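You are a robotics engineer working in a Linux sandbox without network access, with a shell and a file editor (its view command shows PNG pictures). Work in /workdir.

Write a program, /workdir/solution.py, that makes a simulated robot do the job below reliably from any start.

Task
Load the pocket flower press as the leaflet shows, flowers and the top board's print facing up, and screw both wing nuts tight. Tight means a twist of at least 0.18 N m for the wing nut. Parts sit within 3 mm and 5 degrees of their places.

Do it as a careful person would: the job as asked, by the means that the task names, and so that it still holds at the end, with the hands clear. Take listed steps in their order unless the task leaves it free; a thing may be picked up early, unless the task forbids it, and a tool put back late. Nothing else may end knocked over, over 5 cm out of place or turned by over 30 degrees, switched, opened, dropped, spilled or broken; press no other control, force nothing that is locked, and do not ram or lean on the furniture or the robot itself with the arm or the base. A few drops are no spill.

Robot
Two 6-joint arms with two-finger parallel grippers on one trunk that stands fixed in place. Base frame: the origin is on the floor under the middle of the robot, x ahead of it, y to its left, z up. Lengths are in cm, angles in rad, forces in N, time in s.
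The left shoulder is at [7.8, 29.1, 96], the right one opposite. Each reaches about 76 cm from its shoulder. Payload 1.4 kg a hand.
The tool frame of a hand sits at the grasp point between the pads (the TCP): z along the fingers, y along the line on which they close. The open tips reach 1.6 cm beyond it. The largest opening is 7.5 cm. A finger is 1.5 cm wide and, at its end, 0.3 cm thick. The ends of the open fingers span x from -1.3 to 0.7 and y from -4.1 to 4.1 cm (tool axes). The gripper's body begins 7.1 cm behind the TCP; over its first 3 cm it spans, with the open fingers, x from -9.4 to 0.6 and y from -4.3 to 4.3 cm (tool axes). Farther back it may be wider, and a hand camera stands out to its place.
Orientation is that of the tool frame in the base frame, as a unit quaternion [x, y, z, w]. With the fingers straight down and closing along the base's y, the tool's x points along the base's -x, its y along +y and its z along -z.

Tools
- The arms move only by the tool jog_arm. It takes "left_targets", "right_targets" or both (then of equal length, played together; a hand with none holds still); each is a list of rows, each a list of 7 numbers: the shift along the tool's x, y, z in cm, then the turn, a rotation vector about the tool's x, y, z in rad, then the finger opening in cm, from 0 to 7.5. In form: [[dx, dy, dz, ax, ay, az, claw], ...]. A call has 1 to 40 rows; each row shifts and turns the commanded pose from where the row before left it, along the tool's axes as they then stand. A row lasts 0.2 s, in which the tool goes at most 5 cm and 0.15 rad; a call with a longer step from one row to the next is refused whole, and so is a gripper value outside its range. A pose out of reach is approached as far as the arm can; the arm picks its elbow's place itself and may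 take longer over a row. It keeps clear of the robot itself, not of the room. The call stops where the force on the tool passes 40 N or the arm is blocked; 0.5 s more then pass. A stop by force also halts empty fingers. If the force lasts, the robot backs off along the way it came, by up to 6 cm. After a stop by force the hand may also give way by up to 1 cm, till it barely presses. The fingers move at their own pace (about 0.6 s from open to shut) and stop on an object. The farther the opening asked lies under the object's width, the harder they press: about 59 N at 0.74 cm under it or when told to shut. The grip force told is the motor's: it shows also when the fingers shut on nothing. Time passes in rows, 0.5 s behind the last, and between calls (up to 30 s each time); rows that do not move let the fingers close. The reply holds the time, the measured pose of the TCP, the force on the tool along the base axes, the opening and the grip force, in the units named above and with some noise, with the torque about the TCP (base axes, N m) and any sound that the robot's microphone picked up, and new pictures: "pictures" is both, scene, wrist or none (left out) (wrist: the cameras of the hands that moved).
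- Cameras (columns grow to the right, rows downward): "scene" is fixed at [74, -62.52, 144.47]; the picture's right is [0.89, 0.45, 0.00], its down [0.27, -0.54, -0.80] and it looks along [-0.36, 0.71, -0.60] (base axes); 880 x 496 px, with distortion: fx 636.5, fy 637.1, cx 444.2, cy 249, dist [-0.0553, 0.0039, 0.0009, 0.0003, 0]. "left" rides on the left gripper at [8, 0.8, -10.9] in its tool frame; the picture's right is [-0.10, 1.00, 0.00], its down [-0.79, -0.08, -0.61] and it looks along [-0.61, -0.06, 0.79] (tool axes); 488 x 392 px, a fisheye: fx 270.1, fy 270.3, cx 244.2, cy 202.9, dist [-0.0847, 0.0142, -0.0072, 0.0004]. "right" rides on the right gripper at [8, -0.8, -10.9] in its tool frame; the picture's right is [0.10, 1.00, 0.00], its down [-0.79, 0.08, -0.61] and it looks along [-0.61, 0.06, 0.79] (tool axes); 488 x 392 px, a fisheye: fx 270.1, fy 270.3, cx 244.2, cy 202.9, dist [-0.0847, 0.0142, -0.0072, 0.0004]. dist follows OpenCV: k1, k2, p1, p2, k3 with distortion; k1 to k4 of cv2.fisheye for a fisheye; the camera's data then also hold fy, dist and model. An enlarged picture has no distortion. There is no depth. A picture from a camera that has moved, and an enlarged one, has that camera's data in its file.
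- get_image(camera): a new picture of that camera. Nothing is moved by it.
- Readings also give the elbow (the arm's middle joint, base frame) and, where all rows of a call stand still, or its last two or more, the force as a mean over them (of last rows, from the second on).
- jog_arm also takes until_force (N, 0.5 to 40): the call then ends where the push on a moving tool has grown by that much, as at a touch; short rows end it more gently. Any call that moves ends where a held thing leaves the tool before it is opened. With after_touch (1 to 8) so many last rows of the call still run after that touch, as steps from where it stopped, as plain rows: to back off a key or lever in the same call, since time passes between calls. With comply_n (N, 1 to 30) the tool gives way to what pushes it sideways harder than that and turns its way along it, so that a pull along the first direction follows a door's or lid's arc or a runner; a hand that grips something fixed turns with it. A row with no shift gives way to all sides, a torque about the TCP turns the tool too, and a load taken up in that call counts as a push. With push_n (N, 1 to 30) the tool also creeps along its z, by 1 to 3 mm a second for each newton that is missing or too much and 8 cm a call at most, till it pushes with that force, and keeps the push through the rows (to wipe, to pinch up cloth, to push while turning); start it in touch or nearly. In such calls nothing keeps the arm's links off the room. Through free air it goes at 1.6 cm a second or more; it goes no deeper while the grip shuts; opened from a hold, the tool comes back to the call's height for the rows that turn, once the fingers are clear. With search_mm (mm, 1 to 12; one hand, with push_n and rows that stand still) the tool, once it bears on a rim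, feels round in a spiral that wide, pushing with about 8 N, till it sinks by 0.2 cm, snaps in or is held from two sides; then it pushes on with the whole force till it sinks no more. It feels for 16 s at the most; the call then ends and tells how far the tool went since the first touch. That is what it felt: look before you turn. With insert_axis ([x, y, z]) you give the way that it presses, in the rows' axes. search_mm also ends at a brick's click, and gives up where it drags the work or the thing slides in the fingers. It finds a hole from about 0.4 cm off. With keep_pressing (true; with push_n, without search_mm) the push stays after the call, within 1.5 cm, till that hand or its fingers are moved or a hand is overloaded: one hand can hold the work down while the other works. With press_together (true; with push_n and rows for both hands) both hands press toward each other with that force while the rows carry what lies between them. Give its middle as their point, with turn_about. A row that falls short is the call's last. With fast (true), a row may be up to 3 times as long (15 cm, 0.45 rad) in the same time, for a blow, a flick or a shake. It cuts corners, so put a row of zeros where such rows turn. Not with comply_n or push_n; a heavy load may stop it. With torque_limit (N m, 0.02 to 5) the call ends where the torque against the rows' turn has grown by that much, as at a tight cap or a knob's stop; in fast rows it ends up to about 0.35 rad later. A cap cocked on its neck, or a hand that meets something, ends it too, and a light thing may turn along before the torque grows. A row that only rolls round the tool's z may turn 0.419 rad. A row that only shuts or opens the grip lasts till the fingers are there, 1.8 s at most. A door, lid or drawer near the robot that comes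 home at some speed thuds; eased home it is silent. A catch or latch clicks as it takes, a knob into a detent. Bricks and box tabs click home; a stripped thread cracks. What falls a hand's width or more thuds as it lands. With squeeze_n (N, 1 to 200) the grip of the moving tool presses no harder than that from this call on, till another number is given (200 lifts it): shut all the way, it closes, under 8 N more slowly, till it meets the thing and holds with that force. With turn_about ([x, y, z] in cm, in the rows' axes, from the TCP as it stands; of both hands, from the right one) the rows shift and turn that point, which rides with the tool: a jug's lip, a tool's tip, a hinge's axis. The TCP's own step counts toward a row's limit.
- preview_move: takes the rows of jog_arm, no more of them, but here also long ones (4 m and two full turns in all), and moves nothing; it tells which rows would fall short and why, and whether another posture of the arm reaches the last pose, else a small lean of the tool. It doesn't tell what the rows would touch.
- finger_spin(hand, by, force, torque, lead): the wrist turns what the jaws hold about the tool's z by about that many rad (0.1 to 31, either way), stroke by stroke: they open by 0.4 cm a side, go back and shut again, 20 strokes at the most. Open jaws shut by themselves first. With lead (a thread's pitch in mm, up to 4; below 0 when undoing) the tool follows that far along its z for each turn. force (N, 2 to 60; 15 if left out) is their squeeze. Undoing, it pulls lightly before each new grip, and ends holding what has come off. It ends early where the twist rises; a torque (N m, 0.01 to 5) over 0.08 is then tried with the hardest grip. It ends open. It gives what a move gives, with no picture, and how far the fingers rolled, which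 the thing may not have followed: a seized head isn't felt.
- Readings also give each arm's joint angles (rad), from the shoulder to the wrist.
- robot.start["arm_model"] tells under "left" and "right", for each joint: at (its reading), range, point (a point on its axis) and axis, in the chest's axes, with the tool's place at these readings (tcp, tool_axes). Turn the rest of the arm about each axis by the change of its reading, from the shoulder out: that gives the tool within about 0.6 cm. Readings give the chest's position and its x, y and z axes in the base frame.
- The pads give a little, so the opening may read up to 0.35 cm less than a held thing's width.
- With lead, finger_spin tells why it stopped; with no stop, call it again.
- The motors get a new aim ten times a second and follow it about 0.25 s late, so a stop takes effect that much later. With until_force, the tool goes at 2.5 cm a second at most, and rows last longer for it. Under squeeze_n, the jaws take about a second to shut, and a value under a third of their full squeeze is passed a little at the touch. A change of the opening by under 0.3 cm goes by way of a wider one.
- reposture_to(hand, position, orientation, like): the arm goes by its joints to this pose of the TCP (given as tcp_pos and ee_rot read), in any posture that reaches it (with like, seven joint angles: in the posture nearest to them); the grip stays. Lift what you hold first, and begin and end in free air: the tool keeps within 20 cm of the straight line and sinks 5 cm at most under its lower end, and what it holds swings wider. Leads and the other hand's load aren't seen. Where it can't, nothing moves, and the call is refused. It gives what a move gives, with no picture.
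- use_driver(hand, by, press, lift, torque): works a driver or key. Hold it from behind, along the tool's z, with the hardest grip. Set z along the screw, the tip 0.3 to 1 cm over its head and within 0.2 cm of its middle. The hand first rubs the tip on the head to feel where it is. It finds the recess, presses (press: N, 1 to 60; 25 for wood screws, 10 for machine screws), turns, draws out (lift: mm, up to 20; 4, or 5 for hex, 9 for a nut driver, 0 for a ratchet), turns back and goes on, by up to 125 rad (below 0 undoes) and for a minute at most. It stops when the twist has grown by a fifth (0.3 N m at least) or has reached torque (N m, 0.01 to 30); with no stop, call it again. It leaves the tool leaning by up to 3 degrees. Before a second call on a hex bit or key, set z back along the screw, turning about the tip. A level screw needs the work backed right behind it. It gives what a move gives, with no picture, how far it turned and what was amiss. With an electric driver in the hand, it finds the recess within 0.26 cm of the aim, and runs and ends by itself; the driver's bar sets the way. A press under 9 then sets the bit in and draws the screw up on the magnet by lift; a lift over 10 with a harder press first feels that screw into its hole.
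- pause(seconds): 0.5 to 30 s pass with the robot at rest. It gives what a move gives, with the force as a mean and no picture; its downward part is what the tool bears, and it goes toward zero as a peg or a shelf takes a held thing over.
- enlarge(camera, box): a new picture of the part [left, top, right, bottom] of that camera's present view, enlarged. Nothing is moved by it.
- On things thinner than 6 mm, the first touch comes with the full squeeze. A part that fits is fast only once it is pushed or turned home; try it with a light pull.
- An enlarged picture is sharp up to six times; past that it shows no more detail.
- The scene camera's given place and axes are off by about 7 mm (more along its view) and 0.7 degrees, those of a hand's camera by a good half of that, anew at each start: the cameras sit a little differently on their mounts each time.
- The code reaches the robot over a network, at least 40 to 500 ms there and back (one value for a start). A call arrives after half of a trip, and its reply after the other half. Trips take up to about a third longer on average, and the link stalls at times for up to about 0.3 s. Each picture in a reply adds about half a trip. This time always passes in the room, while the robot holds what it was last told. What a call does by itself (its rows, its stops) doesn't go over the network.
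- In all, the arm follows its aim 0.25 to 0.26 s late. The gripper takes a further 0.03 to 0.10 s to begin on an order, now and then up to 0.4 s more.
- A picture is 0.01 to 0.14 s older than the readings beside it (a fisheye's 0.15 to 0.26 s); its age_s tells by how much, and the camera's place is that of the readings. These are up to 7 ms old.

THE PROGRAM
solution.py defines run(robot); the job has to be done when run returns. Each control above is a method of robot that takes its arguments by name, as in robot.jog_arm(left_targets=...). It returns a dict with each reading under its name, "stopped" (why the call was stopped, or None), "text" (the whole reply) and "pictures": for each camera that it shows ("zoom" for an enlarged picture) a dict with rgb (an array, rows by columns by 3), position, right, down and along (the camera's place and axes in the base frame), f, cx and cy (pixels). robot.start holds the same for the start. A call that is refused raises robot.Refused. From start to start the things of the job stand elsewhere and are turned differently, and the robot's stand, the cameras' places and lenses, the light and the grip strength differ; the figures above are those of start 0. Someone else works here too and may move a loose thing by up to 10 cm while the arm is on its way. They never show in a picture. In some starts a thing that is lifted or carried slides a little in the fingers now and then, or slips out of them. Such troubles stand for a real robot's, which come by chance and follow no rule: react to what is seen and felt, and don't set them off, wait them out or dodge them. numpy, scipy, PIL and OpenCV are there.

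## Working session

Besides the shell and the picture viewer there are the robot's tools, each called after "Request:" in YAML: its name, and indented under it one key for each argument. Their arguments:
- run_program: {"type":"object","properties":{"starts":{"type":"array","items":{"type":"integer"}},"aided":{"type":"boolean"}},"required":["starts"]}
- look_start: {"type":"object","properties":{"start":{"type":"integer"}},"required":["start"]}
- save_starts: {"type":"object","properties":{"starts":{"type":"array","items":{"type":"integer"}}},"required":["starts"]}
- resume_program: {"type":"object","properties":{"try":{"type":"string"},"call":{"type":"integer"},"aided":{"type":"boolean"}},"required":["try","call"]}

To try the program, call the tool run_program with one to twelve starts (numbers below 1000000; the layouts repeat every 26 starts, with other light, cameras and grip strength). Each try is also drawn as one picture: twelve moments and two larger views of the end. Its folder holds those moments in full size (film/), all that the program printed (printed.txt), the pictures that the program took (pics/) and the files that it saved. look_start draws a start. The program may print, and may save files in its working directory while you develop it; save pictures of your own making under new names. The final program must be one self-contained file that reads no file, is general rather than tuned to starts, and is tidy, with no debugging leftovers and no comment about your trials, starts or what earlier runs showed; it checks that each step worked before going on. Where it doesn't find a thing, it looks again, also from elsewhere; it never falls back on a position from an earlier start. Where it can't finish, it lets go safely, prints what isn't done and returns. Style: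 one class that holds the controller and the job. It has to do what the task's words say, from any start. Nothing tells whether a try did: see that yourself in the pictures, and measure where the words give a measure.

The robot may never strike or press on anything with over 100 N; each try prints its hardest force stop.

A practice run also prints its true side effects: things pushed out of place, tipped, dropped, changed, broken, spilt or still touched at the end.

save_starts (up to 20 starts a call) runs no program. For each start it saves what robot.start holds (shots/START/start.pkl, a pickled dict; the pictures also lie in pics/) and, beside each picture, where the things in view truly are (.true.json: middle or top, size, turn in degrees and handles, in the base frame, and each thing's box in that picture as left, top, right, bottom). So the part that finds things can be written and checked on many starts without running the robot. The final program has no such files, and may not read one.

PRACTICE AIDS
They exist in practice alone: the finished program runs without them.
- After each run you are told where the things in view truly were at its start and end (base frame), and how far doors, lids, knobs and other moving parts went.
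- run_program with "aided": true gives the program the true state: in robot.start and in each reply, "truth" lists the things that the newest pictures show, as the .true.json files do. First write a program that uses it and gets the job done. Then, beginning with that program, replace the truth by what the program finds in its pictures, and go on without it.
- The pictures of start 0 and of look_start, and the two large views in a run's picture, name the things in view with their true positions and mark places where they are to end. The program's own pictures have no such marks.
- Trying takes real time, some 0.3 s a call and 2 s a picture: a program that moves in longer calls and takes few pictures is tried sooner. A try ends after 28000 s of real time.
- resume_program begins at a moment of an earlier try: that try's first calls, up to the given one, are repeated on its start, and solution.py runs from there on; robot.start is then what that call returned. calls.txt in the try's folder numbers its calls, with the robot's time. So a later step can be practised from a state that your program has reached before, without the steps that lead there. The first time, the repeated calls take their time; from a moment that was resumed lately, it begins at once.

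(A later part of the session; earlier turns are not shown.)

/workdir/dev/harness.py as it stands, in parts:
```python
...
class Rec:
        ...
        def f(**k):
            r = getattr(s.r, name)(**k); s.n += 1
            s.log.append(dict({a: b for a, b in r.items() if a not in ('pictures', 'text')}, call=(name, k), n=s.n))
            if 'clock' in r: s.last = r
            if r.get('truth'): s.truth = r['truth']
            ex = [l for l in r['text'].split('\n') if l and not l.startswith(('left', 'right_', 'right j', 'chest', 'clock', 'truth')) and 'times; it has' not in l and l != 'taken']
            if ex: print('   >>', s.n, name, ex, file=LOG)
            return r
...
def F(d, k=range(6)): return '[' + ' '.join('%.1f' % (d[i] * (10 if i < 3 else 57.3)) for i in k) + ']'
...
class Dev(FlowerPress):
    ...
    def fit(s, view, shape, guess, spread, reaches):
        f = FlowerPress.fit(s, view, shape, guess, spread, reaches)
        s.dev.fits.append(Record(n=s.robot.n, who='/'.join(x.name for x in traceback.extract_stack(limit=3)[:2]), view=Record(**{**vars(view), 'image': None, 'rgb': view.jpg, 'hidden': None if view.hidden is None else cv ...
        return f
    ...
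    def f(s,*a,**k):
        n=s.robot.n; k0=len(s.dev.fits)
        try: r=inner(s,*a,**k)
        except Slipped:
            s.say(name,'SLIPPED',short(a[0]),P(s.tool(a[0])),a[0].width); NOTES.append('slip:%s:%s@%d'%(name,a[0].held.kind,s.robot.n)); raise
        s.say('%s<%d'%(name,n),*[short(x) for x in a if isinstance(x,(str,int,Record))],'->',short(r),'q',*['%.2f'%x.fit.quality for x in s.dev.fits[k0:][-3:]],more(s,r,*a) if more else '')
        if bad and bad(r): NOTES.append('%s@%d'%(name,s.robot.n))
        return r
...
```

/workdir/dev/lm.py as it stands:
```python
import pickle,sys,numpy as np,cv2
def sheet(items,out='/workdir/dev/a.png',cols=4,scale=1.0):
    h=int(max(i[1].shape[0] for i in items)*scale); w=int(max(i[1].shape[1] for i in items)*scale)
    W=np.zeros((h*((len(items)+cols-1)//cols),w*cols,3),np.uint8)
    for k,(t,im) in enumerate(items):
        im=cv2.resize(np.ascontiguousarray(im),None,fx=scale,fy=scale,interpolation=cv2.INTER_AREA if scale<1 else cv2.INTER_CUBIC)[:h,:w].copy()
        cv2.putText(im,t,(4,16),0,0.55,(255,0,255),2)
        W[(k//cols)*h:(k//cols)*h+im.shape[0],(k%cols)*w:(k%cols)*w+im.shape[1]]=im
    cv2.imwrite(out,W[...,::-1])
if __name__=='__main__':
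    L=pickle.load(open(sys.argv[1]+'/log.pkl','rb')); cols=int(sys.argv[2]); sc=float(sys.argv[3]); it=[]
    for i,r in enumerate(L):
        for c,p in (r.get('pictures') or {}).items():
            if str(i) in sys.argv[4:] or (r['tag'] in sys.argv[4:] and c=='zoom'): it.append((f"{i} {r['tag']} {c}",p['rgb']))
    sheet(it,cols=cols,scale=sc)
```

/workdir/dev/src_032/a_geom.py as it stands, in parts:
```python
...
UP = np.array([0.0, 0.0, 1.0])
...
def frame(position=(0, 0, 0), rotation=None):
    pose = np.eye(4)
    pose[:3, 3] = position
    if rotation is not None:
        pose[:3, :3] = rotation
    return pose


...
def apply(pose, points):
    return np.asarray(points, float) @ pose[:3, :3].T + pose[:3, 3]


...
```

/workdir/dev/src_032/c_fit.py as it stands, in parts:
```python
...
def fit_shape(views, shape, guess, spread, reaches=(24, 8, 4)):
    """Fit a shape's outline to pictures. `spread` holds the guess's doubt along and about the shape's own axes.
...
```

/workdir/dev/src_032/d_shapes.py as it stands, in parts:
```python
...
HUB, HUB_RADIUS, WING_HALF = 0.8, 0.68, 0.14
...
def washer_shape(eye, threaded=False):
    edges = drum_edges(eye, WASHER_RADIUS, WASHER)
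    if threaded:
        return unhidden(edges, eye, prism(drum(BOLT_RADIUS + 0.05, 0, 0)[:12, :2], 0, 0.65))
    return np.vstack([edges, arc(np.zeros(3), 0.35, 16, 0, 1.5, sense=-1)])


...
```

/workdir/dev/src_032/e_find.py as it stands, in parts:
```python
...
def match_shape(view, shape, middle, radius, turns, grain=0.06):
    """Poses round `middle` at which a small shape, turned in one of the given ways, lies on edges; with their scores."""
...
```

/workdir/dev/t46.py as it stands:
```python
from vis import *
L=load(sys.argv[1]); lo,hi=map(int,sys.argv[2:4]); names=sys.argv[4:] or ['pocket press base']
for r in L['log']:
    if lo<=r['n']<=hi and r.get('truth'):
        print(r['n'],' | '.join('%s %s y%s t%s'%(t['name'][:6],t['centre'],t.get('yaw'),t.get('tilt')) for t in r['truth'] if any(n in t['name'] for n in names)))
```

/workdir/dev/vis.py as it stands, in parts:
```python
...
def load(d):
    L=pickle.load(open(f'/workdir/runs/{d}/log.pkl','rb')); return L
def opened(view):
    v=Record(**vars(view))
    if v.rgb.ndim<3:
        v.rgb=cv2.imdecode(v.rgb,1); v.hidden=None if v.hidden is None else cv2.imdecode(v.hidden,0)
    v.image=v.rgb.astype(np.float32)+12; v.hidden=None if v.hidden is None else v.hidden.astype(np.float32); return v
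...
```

```bash
cd /workdir/dev; python fits.py 033_start28 2 1 240 252; cp a.png a1.png; python fits.py 033_start33 2 1 382 390; cp a.png a2.png;  python fits.py 033_start51 4 1 369 374 382 388; cp a.png a3.png; python -c "
import cv2,numpy as np
ims=[cv2.imread('a%d.png'%i) for i in (1,2,3)]
print([i.shape for i in ims])
"; python t46.py 033_start28 238 256 base nut washer;python t46.py 033_start33 380 392 base nut washer; python t46.py 033_start51 368 390 base nut washer
```

```text
[(488, 976, 3), (488, 976, 3), (488, 1952, 3)]
238 pocket [42.9, 6.4, 78.9] y-46.0 t0 | thick  [38.3, 11.3, 81.0] y-25.0 t0 | thick  [47.5, 1.7, 81.0] y-32.0 t0 | wing n [54.9, -10.2, 77.7] y-58.0 t0 | wing n [57.8, -14.9, 81.4] y-57.0 t0
239 pocket [42.9, 6.4, 78.9] y-46.0 t0 | thick  [38.3, 11.3, 81.0] y-25.0 t0 | thick  [47.5, 1.7, 81.0] y-32.0 t0 | wing n [54.9, -10.2, 77.7] y-58.0 t0 | wing n [47.2, 1.4, 83.8] y-53.0 t1
240 pocket [42.9, 6.4, 78.9] y-46.0 t0 | thick  [38.3, 11.3, 81.0] y-25.0 t0 | thick  [47.5, 1.7, 81.0] y-32.0 t0 | wing n [54.9, -10.2, 77.7] y-58.0 t0 | wing n [47.2, 1.4, 83.8] y-53.0 t1
241 pocket [42.9, 6.4, 78.9] y-46.0 t0 | thick  [38.3, 11.3, 81.0] y-25.0 t0 | thick  [47.5, 1.7, 81.0] y-32.0 t0 | wing n [54.9, -10.2, 77.7] y-58.0 t0 | wing n [47.6, 1.8, 83.3] y-53.0 t2
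242 pocket [42.9, 6.4, 78.9] y-46.0 t0 | thick  [38.3, 11.3, 81.0] y-25.0 t0 | thick  [47.5, 1.7, 81.0] y-32.0 t0 | wing n [54.9, -10.2, 77.7] y-58.0 t0 | wing n [47.6, 1.6, 83.3] y-53.0 t1
243 pocket [42.9, 6.3, 78.9] y-46.0 t0 | thick  [38.4, 11.1, 81.0] y-27.0 t0 | thick  [47.5, 1.5, 81.0] y-34.0 t0 | wing n [54.9, -10.2, 77.7] y-58.0 t0 | wing n [47.5, 1.6, 82.6] y-53.0 t0
244 pocket [42.9, 6.3, 78.9] y-46.0 t0 | thick  [38.3, 11.1, 81.0] y-27.0 t0 | thick  [47.5, 1.5, 81.0] y-34.0 t0 | wing n [54.9, -10.2, 77.7] y-58.0 t0 | wing n [47.4, 1.5, 82.6] y-53.0 t0
245 pocket [42.9, 6.3, 78.9] y-47.0 t0 | thick  [38.3, 11.1, 81.0] y-27.0 t0 | thick  [47.4, 1.4, 81.0] y-35.0 t0 | wing n [54.9, -10.2, 77.7] y-58.0 t0 | wing n [47.4, 1.5, 82.6] y-53.0 t0
246 pocket [42.8, 6.0, 79.0] y-47.0 t0 | thick  [38.3, 10.8, 81.1] y-27.0 t0 | thick  [47.4, 1.2, 81.1] y-35.0 t0 | wing n [54.9, -10.2, 77.7] y-58.0 t0 | wing n [47.3, 1.2, 82.7] y-53.0 t0
247 pocket [43.0, 6.1, 79.0] y-47.0 t1 | thick  [38.5, 10.9, 81.1] y-27.0 t1 | thick  [47.6, 1.2, 81.2] y-35.0 t1 | wing n [54.9, -10.2, 77.7] y-58.0 t0 | wing n [47.5, 1.3, 82.8] y-53.0 t1
248 pocket [43.2, 6.2, 79.1] y-47.0 t1 | thick  [38.7, 11.0, 81.1] y-27.0 t1 | thick  [47.7, 1.3, 81.3] y-35.0 t1 | wing n [54.9, -10.2, 77.7] y-58.0 t0 | wing n [47.7, 1.4, 82.9] y-53.0 t1
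249 pocket [43.2, 6.0, 78.9] y-47.0 t0 | thick  [38.7, 10.8, 81.0] y-28.0 t0 | thick  [47.7, 1.2, 81.0] y-35.0 t0 | wing n [54.9, -10.2, 77.7] y-58.0 t0 | wing n [47.7, 1.2, 82.6] y-53.0 t0
250 pocket [43.3, 6.1, 78.9] y-48.0 t0 | thick  [38.9, 11.0, 81.0] y-29.0 t0 | thick  [47.8, 1.1, 81.0] y-36.0 t0 | wing n [54.9, -10.2, 77.7] y-58.0 t0 | wing n [47.7, 1.2, 82.6] y-81.0 t0
251 pocket [42.9, 5.7, 79.0] y-49.0 t1 | thick  [38.6, 10.8, 81.0] y-30.0 t1 | thick  [47.3, 0.7, 81.1] y-37.0 t1 | wing n [54.9, -10.2, 77.7] y-58.0 t0 | wing n [47.3, 0.8, 82.7] y-81.0 t1
252 pocket [42.9, 5.7, 79.0] y-49.0 t1 | thick  [38.6, 10.8, 81.0] y-30.0 t1 | thick  [47.3, 0.7, 81.1] y-37.0 t1 | wing n [54.9, -10.2, 77.7] y-58.0 t0 | wing n [47.3, 0.8, 82.7] y-81.0 t1
253 pocket [42.9, 5.0, 80.0] y-50.0 t8 | thick  [38.4, 10.1, 81.4] y-30.0 t8 | thick  [46.9, 0.1, 82.8] y-38.0 t8 | wing n [54.9, -10.2, 77.7] y-58.0 t0 | wing n [46.6, 0.2, 84.4] y-81.0 t8
254 pocket [29.6, 16.0, 82.1] y-15.0 t7 | thick  [23.0, 17.6, 83.5] y4.0 t7 | thick  [35.7, 14.2, 84.8] y-3.0 t7 | wing n [54.9, -10.2, 77.7] y-58.0 t0 | wing n [35.5, 14.2, 86.4] y-46.0 t6
255 pocket [29.6, 16.0, 82.1] y-15.0 t7 | thick  [23.0, 17.6, 83.5] y4.0 t7 | thick  [35.7, 14.2, 84.8] y-3.0 t7 | wing n [54.9, -10.2, 77.7] y-58.0 t0 | wing n [35.6, 14.2, 86.4] y-46.0 t7
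256 pocket [29.6, 16.0, 82.1] y-15.0 t7 | thick  [23.0, 17.6, 83.5] y4.0 t7 | thick  [35.7, 14.2, 84.9] y-3.0 t7 | wing n [54.9, -10.2, 77.7] y-58.0 t0 | wing n [35.6, 14.2, 86.4] y-46.0 t7
380 pocket [45.7, 3.3, 78.9] y-52.0 t0 | thick  [49.7, -1.8, 81.0] y-50.0 t0 | thick  [41.6, 8.6, 81.0] y-24.0 t0 | wing n [49.8, -1.9, 82.1] y86.0 t0 | wing n [60.0, -18.1, 81.4] y-61.0 t3
381 pocket [45.7, 3.3, 78.9] y-52.0 t0 | thick  [49.7, -1.8, 81.0] y-50.0 t0 | thick  [41.6, 8.6, 81.0] y-24.0 t0 | wing n [49.8, -1.9, 82.1] y86.0 t0 | wing n [41.2, 8.2, 84.1] y-42.0 t3
382 pocket [45.7, 3.3, 78.9] y-52.0 t0 | thick  [49.7, -1.8, 81.0] y-50.0 t0 | thick  [41.6, 8.6, 81.0] y-24.0 t0 | wing n [49.8, -1.9, 82.1] y86.0 t0 | wing n [41.2, 8.2, 84.1] y-42.0 t3
383 pocket [45.7, 3.3, 78.9] y-52.0 t0 | thick  [49.7, -1.8, 81.0] y-50.0 t0 | thick  [41.6, 8.6, 81.0] y-24.0 t0 | wing n [49.8, -1.9, 82.1] y86.0 t0 | wing n [41.5, 8.6, 83.1] y-42.0 t2
384 pocket [45.7, 3.3, 78.9] y-52.0 t0 | thick  [49.7, -1.8, 81.0] y-50.0 t0 | thick  [41.6, 8.6, 81.0] y-24.0 t0 | wing n [49.8, -1.9, 82.1] y86.0 t0 | wing n [41.5, 8.6, 83.3] y-43.0 t2
385 pocket [45.7, 3.3, 78.9] y-52.0 t0 | thick  [49.7, -1.8, 81.0] y-50.0 t0 | thick  [41.6, 8.6, 81.0] y-24.0 t0 | wing n [49.8, -1.9, 82.1] y86.0 t0 | wing n [41.6, 8.8, 83.2] y-43.0 t2
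386 pocket [45.7, 3.3, 78.9] y-52.0 t0 | thick  [49.7, -1.8, 81.0] y-50.0 t0 | thick  [41.6, 8.6, 81.0] y-24.0 t0 | wing n [49.8, -1.9, 82.1] y86.0 t0 | wing n [41.5, 8.6, 83.1] y-43.0 t1
387 pocket [45.6, 3.3, 78.9] y-52.0 t0 | thick  [49.7, -1.8, 81.0] y-50.0 t0 | thick  [41.5, 8.5, 81.0] y-23.0 t0 | wing n [49.7, -1.9, 82.1] y87.0 t0 | wing n [41.5, 8.5, 82.6] y-43.0 t0
388 pocket [45.7, 3.3, 78.9] y-52.0 t0 | thick  [49.8, -1.9, 81.0] y-50.0 t0 | thick  [41.6, 8.6, 81.0] y-24.0 t0 | wing n [49.8, -1.9, 82.1] y86.0 t0 | wing n [41.7, 8.6, 82.6] y-70.0 t0
389 pocket [45.2, 3.1, 79.1] y-51.0 t2 | thick  [49.4, -2.1, 81.1] y-49.0 t2 | thick  [41.1, 8.3, 81.3] y-23.0 t2 | wing n [49.4, -2.1, 82.2] y87.0 t2 | wing n [41.2, 8.3, 82.9] y-70.0 t2
390 pocket [45.2, 3.1, 79.1] y-51.0 t2 | thick  [49.4, -2.1, 81.1] y-49.0 t2 | thick  [41.1, 8.3, 81.3] y-23.0 t2 | wing n [49.4, -2.1, 82.2] y87.0 t2 | wing n [41.2, 8.3, 82.9] y-70.0 t2
391 pocket [44.5, 2.9, 80.9] y-51.0 t5 | thick  [48.8, -2.2, 82.8] y-49.0 t5 | thick  [40.5, 8.2, 83.2] y-23.0 t5 | wing n [48.9, -2.2, 83.9] y87.0 t5 | wing n [40.7, 8.1, 84.8] y-70.0 t5
392 pocket [43.0, 9.3, 81.3] y-22.0 t19 | thick  [49.5, 7.2, 81.7] y-20.0 t19 | thick  [37.6, 12.0, 84.9] y7.0 t19 | wing n [49.9, 7.3, 82.8] y118.0 t19 | wing n [38.1, 12.1, 86.4] y-51.0 t19
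368 pocket [44.6, 5.6, 78.9] y-51.0 t0 | thick  [40.4, 10.8, 81.0] y-3.0 t0 | thick  [48.8, 0.6, 81.0] y-6.0 t0 | wing n [39.6, 10.3, 83.9] y-42.0 t0 | wing n [48.8, 0.5, 82.1] y76.0 t0
369 pocket [44.6, 5.6, 78.9] y-51.0 t0 | thick  [40.4, 10.8, 81.0] y-3.0 t0 | thick  [48.8, 0.6, 81.0] y-6.0 t0 | wing n [39.6, 10.3, 83.9] y-42.0 t0 | wing n [48.8, 0.5, 82.1] y76.0 t0
370 pocket [44.6, 5.6, 78.9] y-51.0 t0 | thick  [40.4, 10.8, 81.0] y-3.0 t0 | thick  [48.8, 0.6, 81.0] y-6.0 t0 | wing n [39.5, 10.2, 86.5] y-42.0 t0 | wing n [48.8, 0.5, 82.1] y76.0 t0
371 pocket [44.6, 5.6, 78.9] y-51.0 t0 | thick  [40.4, 10.8, 81.0] y-3.0 t0 | thick  [48.8, 0.6, 81.0] y-6.0 t0 | wing n [36.8, 14.1, 87.4] y-49.0 t4 | wing n [48.8, 0.5, 82.1] y76.0 t0
372 pocket [44.6, 5.6, 78.9] y-51.0 t0 | thick  [40.4, 10.8, 81.0] y-3.0 t0 | thick  [48.8, 0.6, 81.0] y-6.0 t0 | wing n [36.8, 14.1, 87.4] y-49.0 t4 | wing n [48.8, 0.5, 82.1] y76.0 t0
373 pocket [44.6, 5.6, 78.9] y-51.0 t0 | thick  [40.4, 10.8, 81.0] y-3.0 t0 | thick  [48.8, 0.6, 81.0] y-6.0 t0 | wing n [40.0, 10.6, 83.6] y-59.0 t0 | wing n [48.8, 0.5, 82.1] y76.0 t0
374 pocket [44.6, 5.6, 78.9] y-51.0 t0 | thick  [40.4, 10.8, 81.0] y-3.0 t0 | thick  [48.8, 0.6, 81.0] y-6.0 t0 | wing n [40.0, 10.6, 83.6] y-59.0 t0 | wing n [48.8, 0.5, 82.1] y76.0 t0
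375 pocket [44.6, 5.6, 78.9] y-51.0 t0 | thick  [40.4, 10.8, 81.0] y-3.0 t0 | thick  [48.8, 0.6, 81.0] y-6.0 t0 | wing n [40.4, 10.9, 83.6] y-59.0 t1 | wing n [48.8, 0.5, 82.1] y76.0 t0
376 pocket [44.6, 5.6, 78.9] y-51.0 t0 | thick  [40.4, 10.8, 81.0] y-3.0 t0 | thick  [48.8, 0.6, 81.0] y-6.0 t0 | wing n [40.6, 10.8, 83.4] y-59.0 t1 | wing n [48.8, 0.5, 82.1] y76.0 t0
377 pocket [44.6, 5.6, 78.9] y-51.0 t0 | thick  [40.4, 10.8, 81.0] y-3.0 t0 | thick  [48.8, 0.6, 81.0] y-6.0 t0 | wing n [40.5, 10.7, 83.3] y-59.0 t1 | wing n [48.8, 0.5, 82.1] y76.0 t0
378 pocket [44.6, 5.6, 78.9] y-51.0 t0 | thick  [40.4, 10.8, 81.0] y-3.0 t0 | thick  [48.8, 0.6, 81.0] y-6.0 t0 | wing n [40.5, 10.7, 83.1] y-59.0 t1 | wing n [48.8, 0.5, 82.1] y76.0 t0
379 pocket [44.6, 5.6, 78.9] y-51.0 t0 | thick  [40.4, 10.8, 81.0] y-3.0 t0 | thick  [48.8, 0.6, 81.0] y-6.0 t0 | wing n [40.7, 11.0, 82.7] y-59.0 t1 | wing n [48.8, 0.5, 82.1] y76.0 t0
380 pocket [44.6, 5.6, 78.9] y-51.0 t0 | thick  [40.4, 10.8, 81.0] y-3.0 t0 | thick  [48.8, 0.6, 81.0] y-6.0 t0 | wing n [40.9, 10.7, 82.8] y-87.0 t1 | wing n [48.8, 0.5, 82.1] y76.0 t0
381 pocket [44.6, 5.6, 78.9] y-51.0 t0 | thick  [40.4, 10.8, 81.0] y-3.0 t0 | thick  [48.8, 0.6, 81.0] y-6.0 t0 | wing n [40.9, 10.8, 83.6] y-87.0 t1 | wing n [48.8, 0.5, 82.1] y76.0 t0
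382 pocket [44.6, 5.6, 78.9] y-51.0 t0 | thick  [40.4, 10.8, 81.0] y-3.0 t0 | thick  [48.8, 0.6, 81.0] y-6.0 t0 | wing n [40.9, 10.8, 83.6] y-87.0 t1 | wing n [48.8, 0.5, 82.1] y76.0 t0
383 pocket [44.6, 5.6, 78.9] y-51.0 t0 | thick  [40.4, 10.8, 81.0] y-3.0 t0 | thick  [48.8, 0.6, 81.0] y-6.0 t0 | wing n [40.2, 10.8, 83.1] y-59.0 t0 | wing n [48.8, 0.5, 82.1] y76.0 t0
384 pocket [44.6, 5.6, 78.9] y-51.0 t0 | thick  [40.4, 10.8, 81.0] y-3.0 t0 | thick  [48.8, 0.6, 81.0] y-6.0 t0 | wing n [40.3, 10.8, 83.1] y-59.0 t1 | wing n [48.8, 0.5, 82.1] y76.0 t0
385 pocket [44.6, 5.6, 78.9] y-51.0 t0 | thick  [40.4, 10.7, 81.0] y-3.0 t0 | thick  [48.9, 0.5, 81.0] y-5.0 t0 | wing n [40.5, 10.7, 82.6] y-59.0 t0 | wing n [48.8, 0.5, 82.1] y76.0 t0
386 pocket [44.8, 5.6, 78.9] y-51.0 t0 | thick  [40.6, 10.8, 81.0] y-3.0 t0 | thick  [48.9, 0.4, 81.0] y-6.0 t0 | wing n [40.6, 10.8, 82.6] y-87.0 t0 | wing n [48.9, 0.4, 82.1] y75.0 t0
387 pocket [44.4, 5.6, 79.4] y-51.0 t4 | thick  [40.3, 10.8, 81.7] y-3.0 t4 | thick  [48.7, 0.4, 81.2] y-6.0 t4 | wing n [40.5, 10.7, 83.3] y-86.0 t4 | wing n [48.7, 0.4, 82.3] y75.0 t4
388 pocket [44.4, 5.6, 79.4] y-51.0 t4 | thick  [40.3, 10.7, 81.7] y-3.0 t4 | thick  [48.7, 0.4, 81.2] y-6.0 t4 | wing n [40.5, 10.7, 83.3] y-86.0 t4 | wing n [48.7, 0.4, 82.3] y75.0 t4
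389 pocket [43.3, 5.9, 81.1] y-49.0 t17 | thick  [39.6, 10.8, 84.4] y1.0 t17 | thick  [48.2, 1.0, 81.7] y-2.0 t17 | wing n [40.1, 10.7, 85.9] y-87.0 t17 | wing n [48.5, 1.0, 82.8] y79.0 t17
390 pocket [41.7, 10.8, 81.5] y-18.0 t22 | thick  [36.3, 13.3, 85.0] y31.0 t22 | thick  [48.5, 9.2, 81.9] y28.0 t22 | wing n [36.7, 13.6, 86.5] y-50.0 t22 | wing n [48.8, 9.4, 82.9] y111.0 t22
```

```bash
cd /workdir/dev; cat vis.py; cat > t51.py <<'E'
from vis import *
import glob
for run in sorted(glob.glob('/workdir/runs/033_*')):
    L=load(os.path.basename(run)); fs=[f for f in L['fits'] if 'see_part_at_bolt' in f.who]
    for n in sorted({f.n for f in fs}):
        g=[f for f in fs if f.n==n]
        if not np.allclose(g[-1].spread,[0.4]*3+[0.01]*3): continue
        nut=g[-2].fit.pose if g[-2].fit.quality>0.6 else g[0].guess
        v=opened(g[-1].view); sh=lambda eye: washer_shape(eye,True)
        mouth=apply(nut,(0,0,-HUB))
        a=fit_shape([v],sh,g[-1].guess,[0.4]*3+[0.01]*3,(50,12,4))
        b=fit_shape([v],sh,frame(mouth-UP*0.47,nut[:3,:3]),[0.3]*3+[0.03]*3,(30,10,4))
        ms=sorted(match_shape(v,sh,g[-1].guess[:3,3],2.5,[np.eye(3)]),key=lambda m:-m.score)
        c=fit_shape([v],sh,ms[0].pose,[0.4]*3+[0.02]*3,(30,10,4)) if ms else a
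        print(run[-7:],n,*['q%.2f %s'%(f.quality,F(mouth-apply(f.pose,UP*0.6),range(3))) for f in (a,b,c)], ms and '%.2f'%ms[0].score)
E
python t51.py
```

```text
import glob,pickle,sys
for f in sorted(glob.glob('/workdir/src/[a-f]_*.py')): exec(compile(open(f).read(),f,'exec'))
from lm import sheet
np.set_printoptions(precision=2,suppress=True,linewidth=200)
def draw(view,shape,pose,img=None,col=(255,0,255),k=1):
    img=cv2.resize(view.rgb,None,fx=k,fy=k,interpolation=cv2.INTER_CUBIC) if img is None else img
    o=shape(apply(inverse(pose),view.pose[:3,3]))
    for u,v in (project(view,apply(pose,o[:,:3]))+0.5)*k-0.5:
        if abs(u)<5000 and abs(v)<5000: cv2.circle(img,(int(round(u*8)),int(round(v*8))),6,col,-1,cv2.LINE_AA,3)
    return img
def load(d):
    L=pickle.load(open(f'/workdir/runs/{d}/log.pkl','rb')); return L
def opened(view):
    v=Record(**vars(view))
    if v.rgb.ndim<3:
        v.rgb=cv2.imdecode(v.rgb,1); v.hidden=None if v.hidden is None else cv2.imdecode(v.hidden,0)
    v.image=v.rgb.astype(np.float32)+12; v.hidden=None if v.hidden is None else v.hidden.astype(np.float32); return v
def tcp(r,h): s=r['state']; return frame(s[h+'_tcp_pos'],Rotation.from_quat(s[h+'_ee_rot']).as_matrix())
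def ortho(view,pose,x0,x1,y0,y1,res=0.01,plane='xy',off=0,grid=0.5):
    a,b=np.meshgrid(np.arange(x0,x1,res),np.arange(y1,y0,-res))
    P={'xy':np.dstack([a,b,a*0+off]),'xz':np.dstack([a,a*0+off,b]),'yz':np.dstack([a*0+off,a,b])}[plane]
    im=sample(view.rgb,project(view,apply(pose,P))).copy()
    im=(255*(im/max(np.percentile(im,99),1)).clip(0,1)**0.8).astype(np.uint8)
    for g in np.arange(np.ceil(x0/grid)*grid,x1,grid):
        u=int(round((g-x0)/res)); im[::4,min(u,im.shape[1]-1)]=(0,255,255); cv2.putText(im,'%g'%round(g,2),(u+1,im.shape[0]-3),0,0.35,(255,255,255),1)
    for g in np.arange(np.ceil(y0/grid)*grid,y1,grid):
        v=int(round((y1-g)/res)); im[min(v,im.shape[0]-1),::4]=(0,255,255); cv2.putText(im,'%g'%round(g,2),(1,v-2),0,0.35,(255,255,255),1)
    return im
def png(path):
    import json
    p=json.load(open(path+'.json')); p['rgb']=cv2.imread(path+'.png')[...,::-1].copy(); v=make_view(p); v.rgb=p['rgb']; return vTraceback (most recent call last):
  File "/workdir/dev/t51.py", line 4, in <module>
    L=load(os.path.basename(run)); fs=[f for f in L['fits'] if 'see_part_at_bolt' in f.who]
           ^^
NameError: name 'os' is not defined. Did you forget to import 'os'?
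```

```bash
cd /workdir/dev; sed -i 's/^import glob/import glob,os\ndef F(d, k=range(6)): return "[" + " ".join("%.1f" % (d[i] * (10 if i < 3 else 57.3)) for i in k) + "]"/' t51.py; python t51.py
```

```text
start26 255 q0.80 [1.3 -2.6 15.7] q0.33 [0.2 0.6 -2.3] q0.80 [1.4 -2.5 15.6] 0.83
start26 262 q0.75 [-1.3 -0.1 -0.9] q0.77 [-1.3 -0.1 -1.0] q0.76 [-1.3 -0.1 -1.0] 0.55
start26 390 q0.84 [-1.6 -5.4 11.8] q0.28 [0.1 -0.2 -2.1] q0.84 [-1.6 -5.4 11.8] 0.80
start26 395 q0.73 [-0.3 -0.7 -1.2] q0.75 [-0.1 -0.6 -1.3] q0.74 [-0.2 -0.6 -1.3] 0.54
start27 259 q0.85 [2.3 -2.1 14.7] q0.24 [-0.5 -2.6 0.7] q0.85 [2.4 -2.0 14.6] 0.81
start27 271 q0.86 [4.4 0.9 5.9] q0.16 [-0.9 -2.0 -0.9] q0.86 [4.5 0.9 5.8] 0.61
start27 279 q0.49 [-0.6 -0.7 3.1] q0.87 [-0.1 -0.7 -1.4] q0.86 [-0.2 -0.7 -1.4] 0.46
start27 405 q0.45 [-2.3 -7.9 14.5] q0.30 [1.8 -2.7 -0.7] q0.83 [-2.8 -8.7 11.7] 0.57
start27 410 q0.84 [1.1 2.5 12.6] q0.26 [3.4 -2.8 -2.3] q0.84 [1.2 2.6 12.5] 0.79
start27 418 q0.83 [0.4 0.2 -1.2] q0.87 [0.5 0.2 -1.4] q0.87 [0.5 0.2 -1.3] 0.53
start28 240 q0.82 [-2.8 -2.5 11.1] q0.28 [-0.3 1.0 -3.0] q0.82 [-2.7 -2.4 11.0] 0.75
start28 252 q0.14 [-5.6 -7.3 -1.6] q0.82 [-0.7 0.4 -1.1] q0.83 [-0.8 0.4 -1.0] 0.51
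start30 258 q0.84 [0.5 -3.4 12.1] q0.23 [-0.6 -2.0 -0.2] q0.85 [0.5 -3.4 12.0] 0.71
start30 266 q0.83 [-1.0 -0.6 -0.8] q0.87 [-0.9 -0.6 -0.9] q0.85 [-1.0 -0.6 -0.9] 0.51
start30 383 q0.38 [-4.8 -5.9 13.8] q0.62 [-2.6 -2.8 5.8] q0.81 [-5.2 -6.3 10.5] 0.58
start30 388 q0.79 [-0.8 1.0 9.7] q0.20 [-0.7 0.4 -1.6] q0.79 [-0.8 1.0 9.7] 0.68
start30 395 q0.71 [-0.7 -0.7 -1.0] q0.83 [-0.3 -0.7 -1.3] q0.81 [-0.5 -0.7 -1.1] 0.46
start32 279 q0.77 [-4.1 -2.0 12.5] q0.45 [-0.7 0.7 -4.5] q0.77 [-4.1 -2.1 12.5] 0.75
start32 288 q0.87 [-1.2 -0.3 -1.2] q0.87 [-1.1 -0.3 -1.2] q0.87 [-1.1 -0.3 -1.2] 0.58
start32 432 q0.82 [-3.7 -7.9 8.2] q0.28 [0.4 -2.3 -2.6] q0.82 [-3.7 -8.0 8.2] 0.71
start32 444 q0.72 [-1.1 -0.4 -1.1] q0.73 [-0.9 -0.3 -1.1] q0.72 [-1.0 -0.3 -1.1] 0.55
start33 229 q0.84 [-0.3 -0.2 16.8] q0.22 [0.8 3.7 1.1] q0.85 [-0.1 -0.0 16.6] 0.83
start33 241 q0.88 [-0.2 -0.2 -1.2] q0.90 [0.0 -0.2 -1.4] q0.90 [-0.1 -0.2 -1.3] 0.56
start33 382 q0.85 [-3.8 -2.4 14.4] q0.18 [0.4 0.9 1.0] q0.86 [-3.7 -2.3 14.2] 0.79
start33 390 q0.44 [0.7 -0.4 2.1] q0.85 [0.0 -0.7 -1.1] q0.84 [-0.1 -0.8 -1.0] 0.50
start33 395 q0.29 [-4.6 -6.4 8.8] q0.85 [-0.5 -1.0 -1.1] q0.23 [0.3 -8.2 8.4] 0.36
start34 233 q0.86 [0.1 -0.0 14.8] q0.33 [-0.7 3.4 -1.6] q0.86 [0.1 0.0 14.7] 0.79
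start34 239 q0.76 [-0.5 -0.6 -1.3] q0.77 [-0.3 -0.6 -1.4] q0.77 [-0.5 -0.6 -1.3] 0.45
start34 357 q0.83 [-2.3 -6.3 11.2] q0.21 [-0.4 3.2 -2.4] q0.83 [-2.3 -6.3 11.2] 0.74
start34 369 q0.81 [3.1 5.2 7.1] q0.31 [0.4 -2.4 0.2] q0.82 [3.1 5.2 7.0] 0.72
start34 381 q0.78 [-0.3 -0.8 -1.1] q0.79 [-0.1 -0.7 -1.2] q0.81 [-0.2 -0.7 -1.2] 0.52
start36 197 q0.82 [-0.4 0.3 11.4] q0.23 [-0.4 1.2 -0.4] q0.82 [-0.3 0.3 11.3] 0.87
start36 203 q0.67 [0.3 0.4 -1.6] q0.73 [0.3 0.4 -1.5] q0.73 [0.3 0.4 -1.5] 0.55
start36 323 q0.19 [-2.9 -5.1 13.5] q0.27 [-0.5 2.5 -2.1] q0.80 [-6.4 -5.5 10.4] 0.72
start36 328 q0.81 [0.1 -1.0 9.8] q0.19 [0.8 -0.6 -1.8] q0.81 [0.2 -0.9 9.7] 0.83
start36 340 q0.72 [0.0 -0.4 -1.5] q0.75 [0.3 -0.3 -1.7] q0.75 [0.2 -0.4 -1.6] 0.51
start43 260 q0.79 [-2.1 -0.9 12.2] q0.21 [1.0 -0.5 -1.7] q0.79 [-2.0 -0.9 12.1] 0.80
start43 266 q0.81 [-0.9 -0.6 -1.0] q0.83 [-0.9 -0.6 -1.0] q0.82 [-0.8 -0.6 -1.0] 0.54
start43 420 q0.81 [-5.6 -7.8 10.9] q0.53 [0.2 -1.1 2.4] q0.81 [-5.6 -7.8 10.9] 0.54
start43 430 q0.61 [-0.1 -0.2 -1.0] q0.73 [0.3 -0.0 -1.4] q0.72 [0.1 -0.1 -1.2] 0.44
start49 198 q0.83 [0.5 -3.7 14.8] q0.31 [1.8 1.3 -0.9] q0.83 [0.5 -3.7 14.8] 0.78
start49 204 q0.75 [-0.4 -0.7 -1.2] q0.78 [-0.2 -0.7 -1.3] q0.23 [6.7 -0.1 1.4] 0.40
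start49 351 q0.82 [-3.9 -3.3 13.2] q0.24 [-0.0 0.6 -2.0] q0.82 [-3.9 -3.3 13.2] 0.73
start49 357 q0.79 [-0.3 0.0 -0.9] q0.81 [-0.0 0.1 -1.1] q0.82 [-0.1 0.1 -1.0] 0.47
start51 231 q0.83 [1.0 -2.2 18.4] q0.44 [1.7 1.1 -5.6] q0.84 [1.1 -2.1 18.3] 0.80
start51 237 q0.81 [-0.6 0.0 -1.0] q0.82 [-0.4 0.1 -1.1] q0.82 [-0.5 0.1 -1.1] 0.45
start51 369 q0.34 [-6.7 -3.4 15.0] q0.29 [2.8 -1.6 -0.8] q0.84 [-7.6 -4.7 12.4] 0.74
start51 374 q0.83 [-4.5 -2.2 9.5] q0.25 [-0.6 -1.7 -3.3] q0.83 [-4.5 -2.2 9.4] 0.73
start51 382 q0.86 [4.7 0.2 9.7] q0.12 [-0.5 1.0 -1.8] q0.86 [4.8 0.2 9.6] 0.73
start51 388 q0.43 [1.4 -0.3 1.6] q0.85 [0.3 -0.4 -1.4] q0.44 [1.2 -0.3 1.9] 0.41
start51 393 q0.21 [-6.5 2.5 15.2] q0.75 [-0.7 -1.0 -1.2] q0.29 [-11.2 -12.5 12.2] 0.38
```

```bash
cd /workdir/dev; cat > t52.py <<'E'
from vis import *
import glob,os
for run in sorted(sum([glob.glob('/workdir/runs/%s_*'%a) for a in sys.argv[1:]],[])):
    try: L=load(os.path.basename(run))
    except Exception as e: print(run,e); continue
    prev={}; out=[]; pr=None
    for r in L['log']:
        if not r.get('truth'): continue
        hands=[np.array(r[h+'_tcp_pos']) for h in('left','right') if h+'_tcp_pos' in r]
        cur={}
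        for t in r['truth']: cur.setdefault(t['name'],[]).append(np.array(t['centre']))
        for name,cs in cur.items():
            if name in prev and len(prev[name][0])==len(cs):
                ps,ph,pn=prev[name]
                for c in cs:
                    p=min(ps,key=lambda p:np.linalg.norm(p-c))
                    if np.linalg.norm(p-c)>1.5 and ph and min(np.linalg.norm(h-p) for h in ph)>9 and (not hands or min(np.linalg.norm(h-c) for h in hands)>9) and abs(c[2]-p[2])<2.5 and c[2]<79.5:
                        out.append('%d-%d %s %s->%s'%(pn,r['n'],name,p,c))
            prev[name]=(cs,hands or (prev[name][1] if name in prev else []),r['n'])
    print(os.path.basename(run),len(L['log']),out[:4])
E
python t52.py 031 032 033; ls /workdir/runs/033_start45
```

```text
031_start1 281 ['55-56 drying rest [35.1 23.2 76.8]->[42.4 30.8 76.8]', '58-59 vent card [ 36.6 -11.2  77.8]->[ 38.2 -10.9  79. ]', '58-59 drying rest [49.8 11.1 76.8]->[69.6 -7.4 76.8]', '59-60 drying rest [35.1 23.2 76.8]->[42.4 30.8 76.8]']
031_start12 74 ['39-40 drying rest [38.5 24.4 76.8]->[50.3  8.4 76.8]', '42-43 drying rest [38.5 24.4 76.8]->[41.6 32.7 76.8]']
031_start23 756 ['7-8 drying rest [52.3 12.6 76.8]->[ 67.1 -13.5  76.8]', '10-11 drying rest [39.1 29.2 76.8]->[46.1 35.  76.8]', '12-13 drying rest [52.3 12.6 76.8]->[ 67.1 -13.5  76.8]', '15-16 drying rest [52.3 12.6 76.8]->[40.6 -4.1 76.8]']
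031_start6 479 ['1-2 drying rest [53.7 24.7 76.8]->[65.9 10.7 76.8]', '6-7 drying rest [40.2 42.  76.8]->[44.8 50.3 76.8]', '8-9 drying rest [53.7 24.7 76.8]->[65.9 10.7 76.8]', '26-27 drying rest [53.7 24.7 76.8]->[65.9 10.7 76.8]']
032_start26 389 ['3-4 drying rest [46.7 17.7 76.8]->[62.3 -2.9 76.8]', '6-7 drying rest [46.7 17.7 76.8]->[39.1 42.6 76.8]', '8-9 drying rest [46.7 17.7 76.8]->[62.3 -2.9 76.8]', '20-21 drying rest [46.7 17.7 76.8]->[39.1 42.6 76.8]']
032_start29 745 ['3-4 drying rest [53.4  7.7 76.8]->[64.4 -8.9 76.8]', '28-29 drying rest [53.4  7.7 76.8]->[64.4 -8.9 76.8]', '36-37 drying rest [53.4  7.7 76.8]->[64.4 -8.9 76.8]', '191-192 drying rest [37.2 24.7 76.8]->[44.1 28.7 76.8]']
032_start30 589 ['107-108 drying rest [46.7 10.6 76.8]->[29.7 -1.6 76.8]', '239-240 drying rest [55.9 -8.5 76.8]->[46.7 10.6 76.8]', '309-310 drying rest [32.4 27.5 76.8]->[39.9 35.5 76.8]', '411-412 drying rest [55.9 -8.5 76.8]->[46.7 10.6 76.8]']
032_start31 711 ['3-4 drying rest [50.8  9.5 76.8]->[ 63.8 -13.3  76.8]', '13-14 drying rest [36.2 26.9 76.8]->[43.7 31.8 76.8]', '85-86 drying rest [50.8  9.5 76.8]->[34.  -6.3 76.8]', '129-130 drying rest [36.2 26.9 76.8]->[43.7 31.8 76.8]']
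032_start32 710 ['1-2 drying rest [53.7 24.7 76.8]->[65.9 10.7 76.8]', '6-7 drying rest [40.2 42.  76.8]->[44.8 50.3 76.8]', '8-9 drying rest [53.7 24.7 76.8]->[65.9 10.7 76.8]', '26-27 drying rest [53.7 24.7 76.8]->[65.9 10.7 76.8]']
032_start33 336 ['20-21 drying rest [47.  16.2 76.8]->[34.1 31.2 76.8]', '20-21 drying rest [47.  16.2 76.8]->[42.2 39.7 76.8]', '93-94 drying rest [39.4 -4.3 76.8]->[63.6 -4.9 76.8]', '103-104 drying rest [39.4 -4.3 76.8]->[63.6 -4.9 76.8]']
032_start34 217 ['3-4 drying rest [38.  -1.7 76.8]->[63.9 -7.  76.8]', '6-7 drying rest [36.9 29.7 76.8]->[43.  37.3 76.8]', '10-11 drying rest [38.  -1.7 76.8]->[63.9 -7.  76.8]', '50-51 drying rest [36.9 29.7 76.8]->[43.  37.3 76.8]']
032_start35 540 ['78-79 drying rest [34.3 33.4 76.8]->[41.1 39.7 76.8]', '107-108 drying rest [50.2 14.1 76.8]->[33.6  1.3 76.8]', '107-108 drying rest [50.2 14.1 76.8]->[64.5 -3.8 76.8]', '191-192 drying rest [34.3 33.4 76.8]->[41.1 39.7 76.8]']
032_start37 697 ['71-72 drying rest [34.5 24.8 76.8]->[43.2 31.1 76.8]', '96-97 drying rest [46.3  8.3 76.8]->[ 37.5 -10.7  76.8]', '107-108 drying rest [34.5 24.8 76.8]->[43.2 31.1 76.8]', '149-150 drying rest [46.3  8.3 76.8]->[ 66.9 -11.   76.8]']
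032_start41 672 ['3-4 drying rest [52.  15.3 76.8]->[63.4  1.2 76.8]', '6-7 drying rest [36.5 28.9 76.8]->[46.1 35.7 76.8]', '8-9 drying rest [52.  15.3 76.8]->[63.4  1.2 76.8]', '24-25 drying rest [36.5 28.9 76.8]->[46.1 35.7 76.8]']
032_start45 328 ['3-4 drying rest [52.2 14.9 76.8]->[68.8 -0.8 76.8]', '6-7 drying rest [36.3 33.  76.8]->[44.6 37.2 76.8]', '8-9 drying rest [52.2 14.9 76.8]->[68.8 -0.8 76.8]', '53-54 drying rest [44.6 37.2 76.8]->[36.3 33.  76.8]']
032_start48 714 ['3-4 drying rest [51.2  9.9 76.8]->[ 57.5 -12.   76.8]', '6-7 drying rest [38.  22.8 76.8]->[45.4 28.9 76.8]', '8-9 drying rest [51.2  9.9 76.8]->[ 57.5 -12.   76.8]', '30-31 drying rest [51.2  9.9 76.8]->[38.  22.8 76.8]']
033_start26 561 ['3-4 drying rest [46.7 17.7 76.8]->[62.3 -2.9 76.8]', '6-7 drying rest [46.7 17.7 76.8]->[39.1 42.6 76.8]', '8-9 drying rest [46.7 17.7 76.8]->[62.3 -2.9 76.8]', '20-21 drying rest [46.7 17.7 76.8]->[39.1 42.6 76.8]']
033_start27 579 ['9-10 drying rest [49.8 11.2 76.8]->[ 36.6 -11.2  76.8]', '13-14 drying rest [49.8 11.2 76.8]->[69.6 -7.4 76.8]', '60-61 drying rest [49.8 11.2 76.8]->[69.6 -7.4 76.8]', '61-62 drying rest [35.1 23.2 76.8]->[42.4 30.8 76.8]']
033_start28 277 ['28-29 drying rest [49.5 12.4 76.8]->[60.9 -2.6 76.8]', '30-31 drying rest [35.5 31.  76.8]->[43.9 37.9 76.8]', '195-196 drying rest [35.5 31.  76.8]->[43.9 37.9 76.8]', '253-254 drying rest [35.5 31.  76.8]->[43.9 37.9 76.8]']
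033_start30 560 ['216-217 drying rest [29.7 -1.6 76.8]->[46.7 10.6 76.8]', '407-408 drying rest [46.7 10.6 76.8]->[55.9 -8.5 76.8]', '415-416 drying rest [39.9 35.5 76.8]->[32.4 27.5 76.8]', '526-527 drying rest [32.4 27.5 76.8]->[39.9 35.5 76.8]']
033_start32 677 ['1-2 drying rest [53.7 24.7 76.8]->[65.9 10.7 76.8]', '6-7 drying rest [40.2 42.  76.8]->[44.8 50.3 76.8]', '8-9 drying rest [53.7 24.7 76.8]->[65.9 10.7 76.8]', '26-27 drying rest [53.7 24.7 76.8]->[65.9 10.7 76.8]']
033_start33 417 ['20-21 drying rest [47.  16.2 76.8]->[34.1 31.2 76.8]', '20-21 drying rest [47.  16.2 76.8]->[42.2 39.7 76.8]', '108-109 drying rest [47.  16.2 76.8]->[39.4 -4.3 76.8]', '108-109 drying rest [47.  16.2 76.8]->[63.6 -4.9 76.8]']
033_start34 575 ['3-4 drying rest [38.  -1.7 76.8]->[63.9 -7.  76.8]', '6-7 drying rest [36.9 29.7 76.8]->[43.  37.3 76.8]', '10-11 drying rest [38.  -1.7 76.8]->[63.9 -7.  76.8]', '47-48 drying rest [36.9 29.7 76.8]->[43.  37.3 76.8]']
033_start36 509 ['164-165 drying rest [34.2 32.  76.8]->[41.6 40.2 76.8]', '187-188 drying rest [51.  12.6 76.8]->[60.  -4.2 76.8]', '195-196 drying rest [51.  12.6 76.8]->[31.8  4.9 76.8]', '206-207 drying rest [34.2 32.  76.8]->[41.6 40.2 76.8]']
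033_start43 618 ['3-4 drying rest [53.8 12.4 76.8]->[66.7 -4.3 76.8]', '6-7 drying rest [37.2 29.9 76.8]->[42.7 38.4 76.8]', '8-9 drying rest [53.8 12.4 76.8]->[66.7 -4.3 76.8]', '43-44 drying rest [53.8 12.4 76.8]->[66.7 -4.3 76.8]']
033_start45 195 ['3-4 drying rest [52.2 14.9 76.8]->[68.8 -0.8 76.8]', '6-7 drying rest [36.3 33.  76.8]->[44.6 37.2 76.8]', '8-9 drying rest [52.2 14.9 76.8]->[68.8 -0.8 76.8]', '77-78 drying rest [44.6 37.2 76.8]->[36.3 33.  76.8]']
033_start49 608 ['3-4 drying rest [52.3 12.6 76.8]->[ 67.1 -13.5  76.8]', '6-7 drying rest [39.1 29.2 76.8]->[46.1 35.  76.8]', '8-9 drying rest [52.3 12.6 76.8]->[ 67.1 -13.5  76.8]', '11-12 drying rest [52.3 12.6 76.8]->[40.6 -4.1 76.8]']
033_start51 417 ['184-185 drying rest [38.2 -1.2 76.8]->[50.5 13.1 76.8]', '203-204 drying rest [38.2 -1.2 76.8]->[50.5 13.1 76.8]', '229-230 drying rest [38.2 -1.2 76.8]->[50.5 13.1 76.8]', '367-368 drying rest [38.2 -1.2 76.8]->[50.5 13.1 76.8]']
calls.txt
film
film.png
log.pkl
log.txt
pics
printed.txt
solution.py
```

```bash
cd /workdir/dev; cat > t52.py <<'E'
from vis import *
import glob,os
for run in sorted(sum([glob.glob('/workdir/runs/%s_*'%a) for a in sys.argv[1:]],[])):
    try: L=load(os.path.basename(run))
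    except Exception as e: print(run,e); continue
    known={}; out=[]; hands=[]
    for r in L['log']:
        hs=[np.array(r[h+'_tcp_pos']) for h in('left','right') if h+'_tcp_pos' in r]; hands=hs or hands
        for t in r.get('truth') or []:
            c=np.array(t['centre']); k=known.setdefault(t['name'],[])
            if all(np.linalg.norm(c-p)>1.2 for p in k):
                far=not hands or min(np.linalg.norm(h-c) for h in hands)>10
                if far and r['n']>40 and c[2]<79.0: out.append('%d %s %s'%(r['n'],t['name'][:12],c))
                k.append(c)
    print(os.path.basename(run),len(L['log']),out[:5])
E
python t52.py 031 032 033
```

```text
031_start1 281 ['61 vent card [ 38.2 -10.7  77.8]']
031_start12 74 ['41 drying rest [ 65.6 -14.3  76.8]']
031_start23 756 ['140 rose petal [55.4 52.3 76.1]']
031_start6 479 ['82 petal card [47.8 61.8 76.1]', '86 grass seed h [52.7 70.2 76.1]', '119 tulip petal [58.4 71.1 76.1]', '158 lantern roof [ 73.2 -36.4  76.8]']
032_start26 389 ['86 rose petal [48.3 59.4 76.1]', '93 folded ruled [52.2 71.  76. ]', '94 grass seed h [45.6 63.2 76.1]', '94 tulip petal [51.3 64.  76.1]']
032_start29 745 ['121 grass seed h [49.1 52.6 76.1]', '510 waxed sheet [30.2 23.4 76. ]', '510 drying rest [39.  26.8 76.8]', '526 drying rest [52.9 -2.7 76.8]', '537 drying rest [39.8 27.7 76.8]']
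032_start30 589 ['83 grass seed h [45.6 56.1 76.1]']
032_start31 711 ['147 grass seed h [49.1 52.6 76.1]', '506 waxed sheet [28.2 20.1 76. ]', '511 drying rest [53.1  4.5 76.8]', '527 waxed sheet [33.3 26.2 76. ]', '527 drying rest [39.9 31.8 76.8]']
032_start32 710 ['88 petal card [47.8 61.8 76.1]', '125 grass seed h [52.7 70.2 76.1]', '168 lantern roof [ 73.2 -36.4  76.8]', '515 drying rest [26.9 21.8 76.8]', '520 drying rest [28.1 39.  76.8]']
032_start33 336 ['89 rose petal [51.8 55.8 76.1]', '96 tulip petal [54.9 60.4 76.1]', '97 grass seed h [49.1 59.6 76.1]', '107 marigold pet [51.3 63.2 76.1]']
032_start34 217 ['148 grass seed h [49.1 59.6 76.1]', '149 rose petal [51.8 55.8 76.1]', '157 top board [39.1 33.8 77.3]', '194 pressed rose [47.9 66.  76.1]']
032_start35 540 ['100 rose petal [51.8 55.8 76.1]']
032_start37 697 ['369 fern blotter [44.3 -3.4 78.4]', '461 drying rest [ 33.6 -12.8  76.7]', '471 drying rest [52.8  1.9 76.8]', '506 waxed sheet [28.5 20.4 76. ]', '506 drying rest [35.4 25.9 76.8]']
032_start41 672 ['483 drying rest [30.7  1.8 76.8]', '492 drying rest [37.8 30.  76.8]', '497 drying rest [53.1 11.4 76.8]', '497 drying rest [38.8 31.2 76.8]', '501 drying rest [53.8  5.3 76.8]']
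032_start45 328 ['99 rose petal [51.8 55.8 76.1]']
032_start48 714 ['497 drying rest [26.1 -4.3 76.8]', '507 waxed sheet [38.2 18.8 76. ]', '507 drying rest [46.7 20.7 76.8]', '507 drying rest [46.9 30.  76.8]', '512 drying rest [52.1  9.1 76.8]']
033_start26 561 ['87 rose petal [48.3 59.4 76.1]', '94 folded ruled [52.2 71.  76. ]', '95 grass seed h [45.6 63.2 76.1]']
033_start27 579 ['139 rose petal [51.8 48.7 76.1]']
033_start28 277 ['136 rose petal [51.8 55.8 76.1]']
033_start30 560 ['84 grass seed h [45.6 56.1 76.1]', '92 marigold pet [47.8 59.6 76.1]']
033_start32 677 ['86 petal card [47.8 61.8 76.1]', '133 grass seed h [52.7 70.2 76.1]', '169 lantern roof [ 73.2 -36.4  76.8]']
033_start33 417 ['101 rose petal [51.8 55.8 76.1]', '149 grass seed h [49.1 59.6 76.1]', '409 peg board [ 67.6 -20.1  77. ]', '409 drying rest [69.  -2.8 76.8]']
033_start34 575 ['121 grass seed h [49.1 59.6 76.1]', '122 rose petal [51.8 55.8 76.1]']
033_start36 509 ['85 rose petal [51.8 55.8 76.1]']
033_start43 618 ['168 rose petal [51.8 55.8 76.1]']
033_start45 195 ['119 rose petal [51.8 55.8 76.1]']
033_start49 608 ['114 grass seed h [52.7 56.1 76.1]']
033_start51 417 ['401 waxed sheet [25.5 24.6 76. ]']
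```

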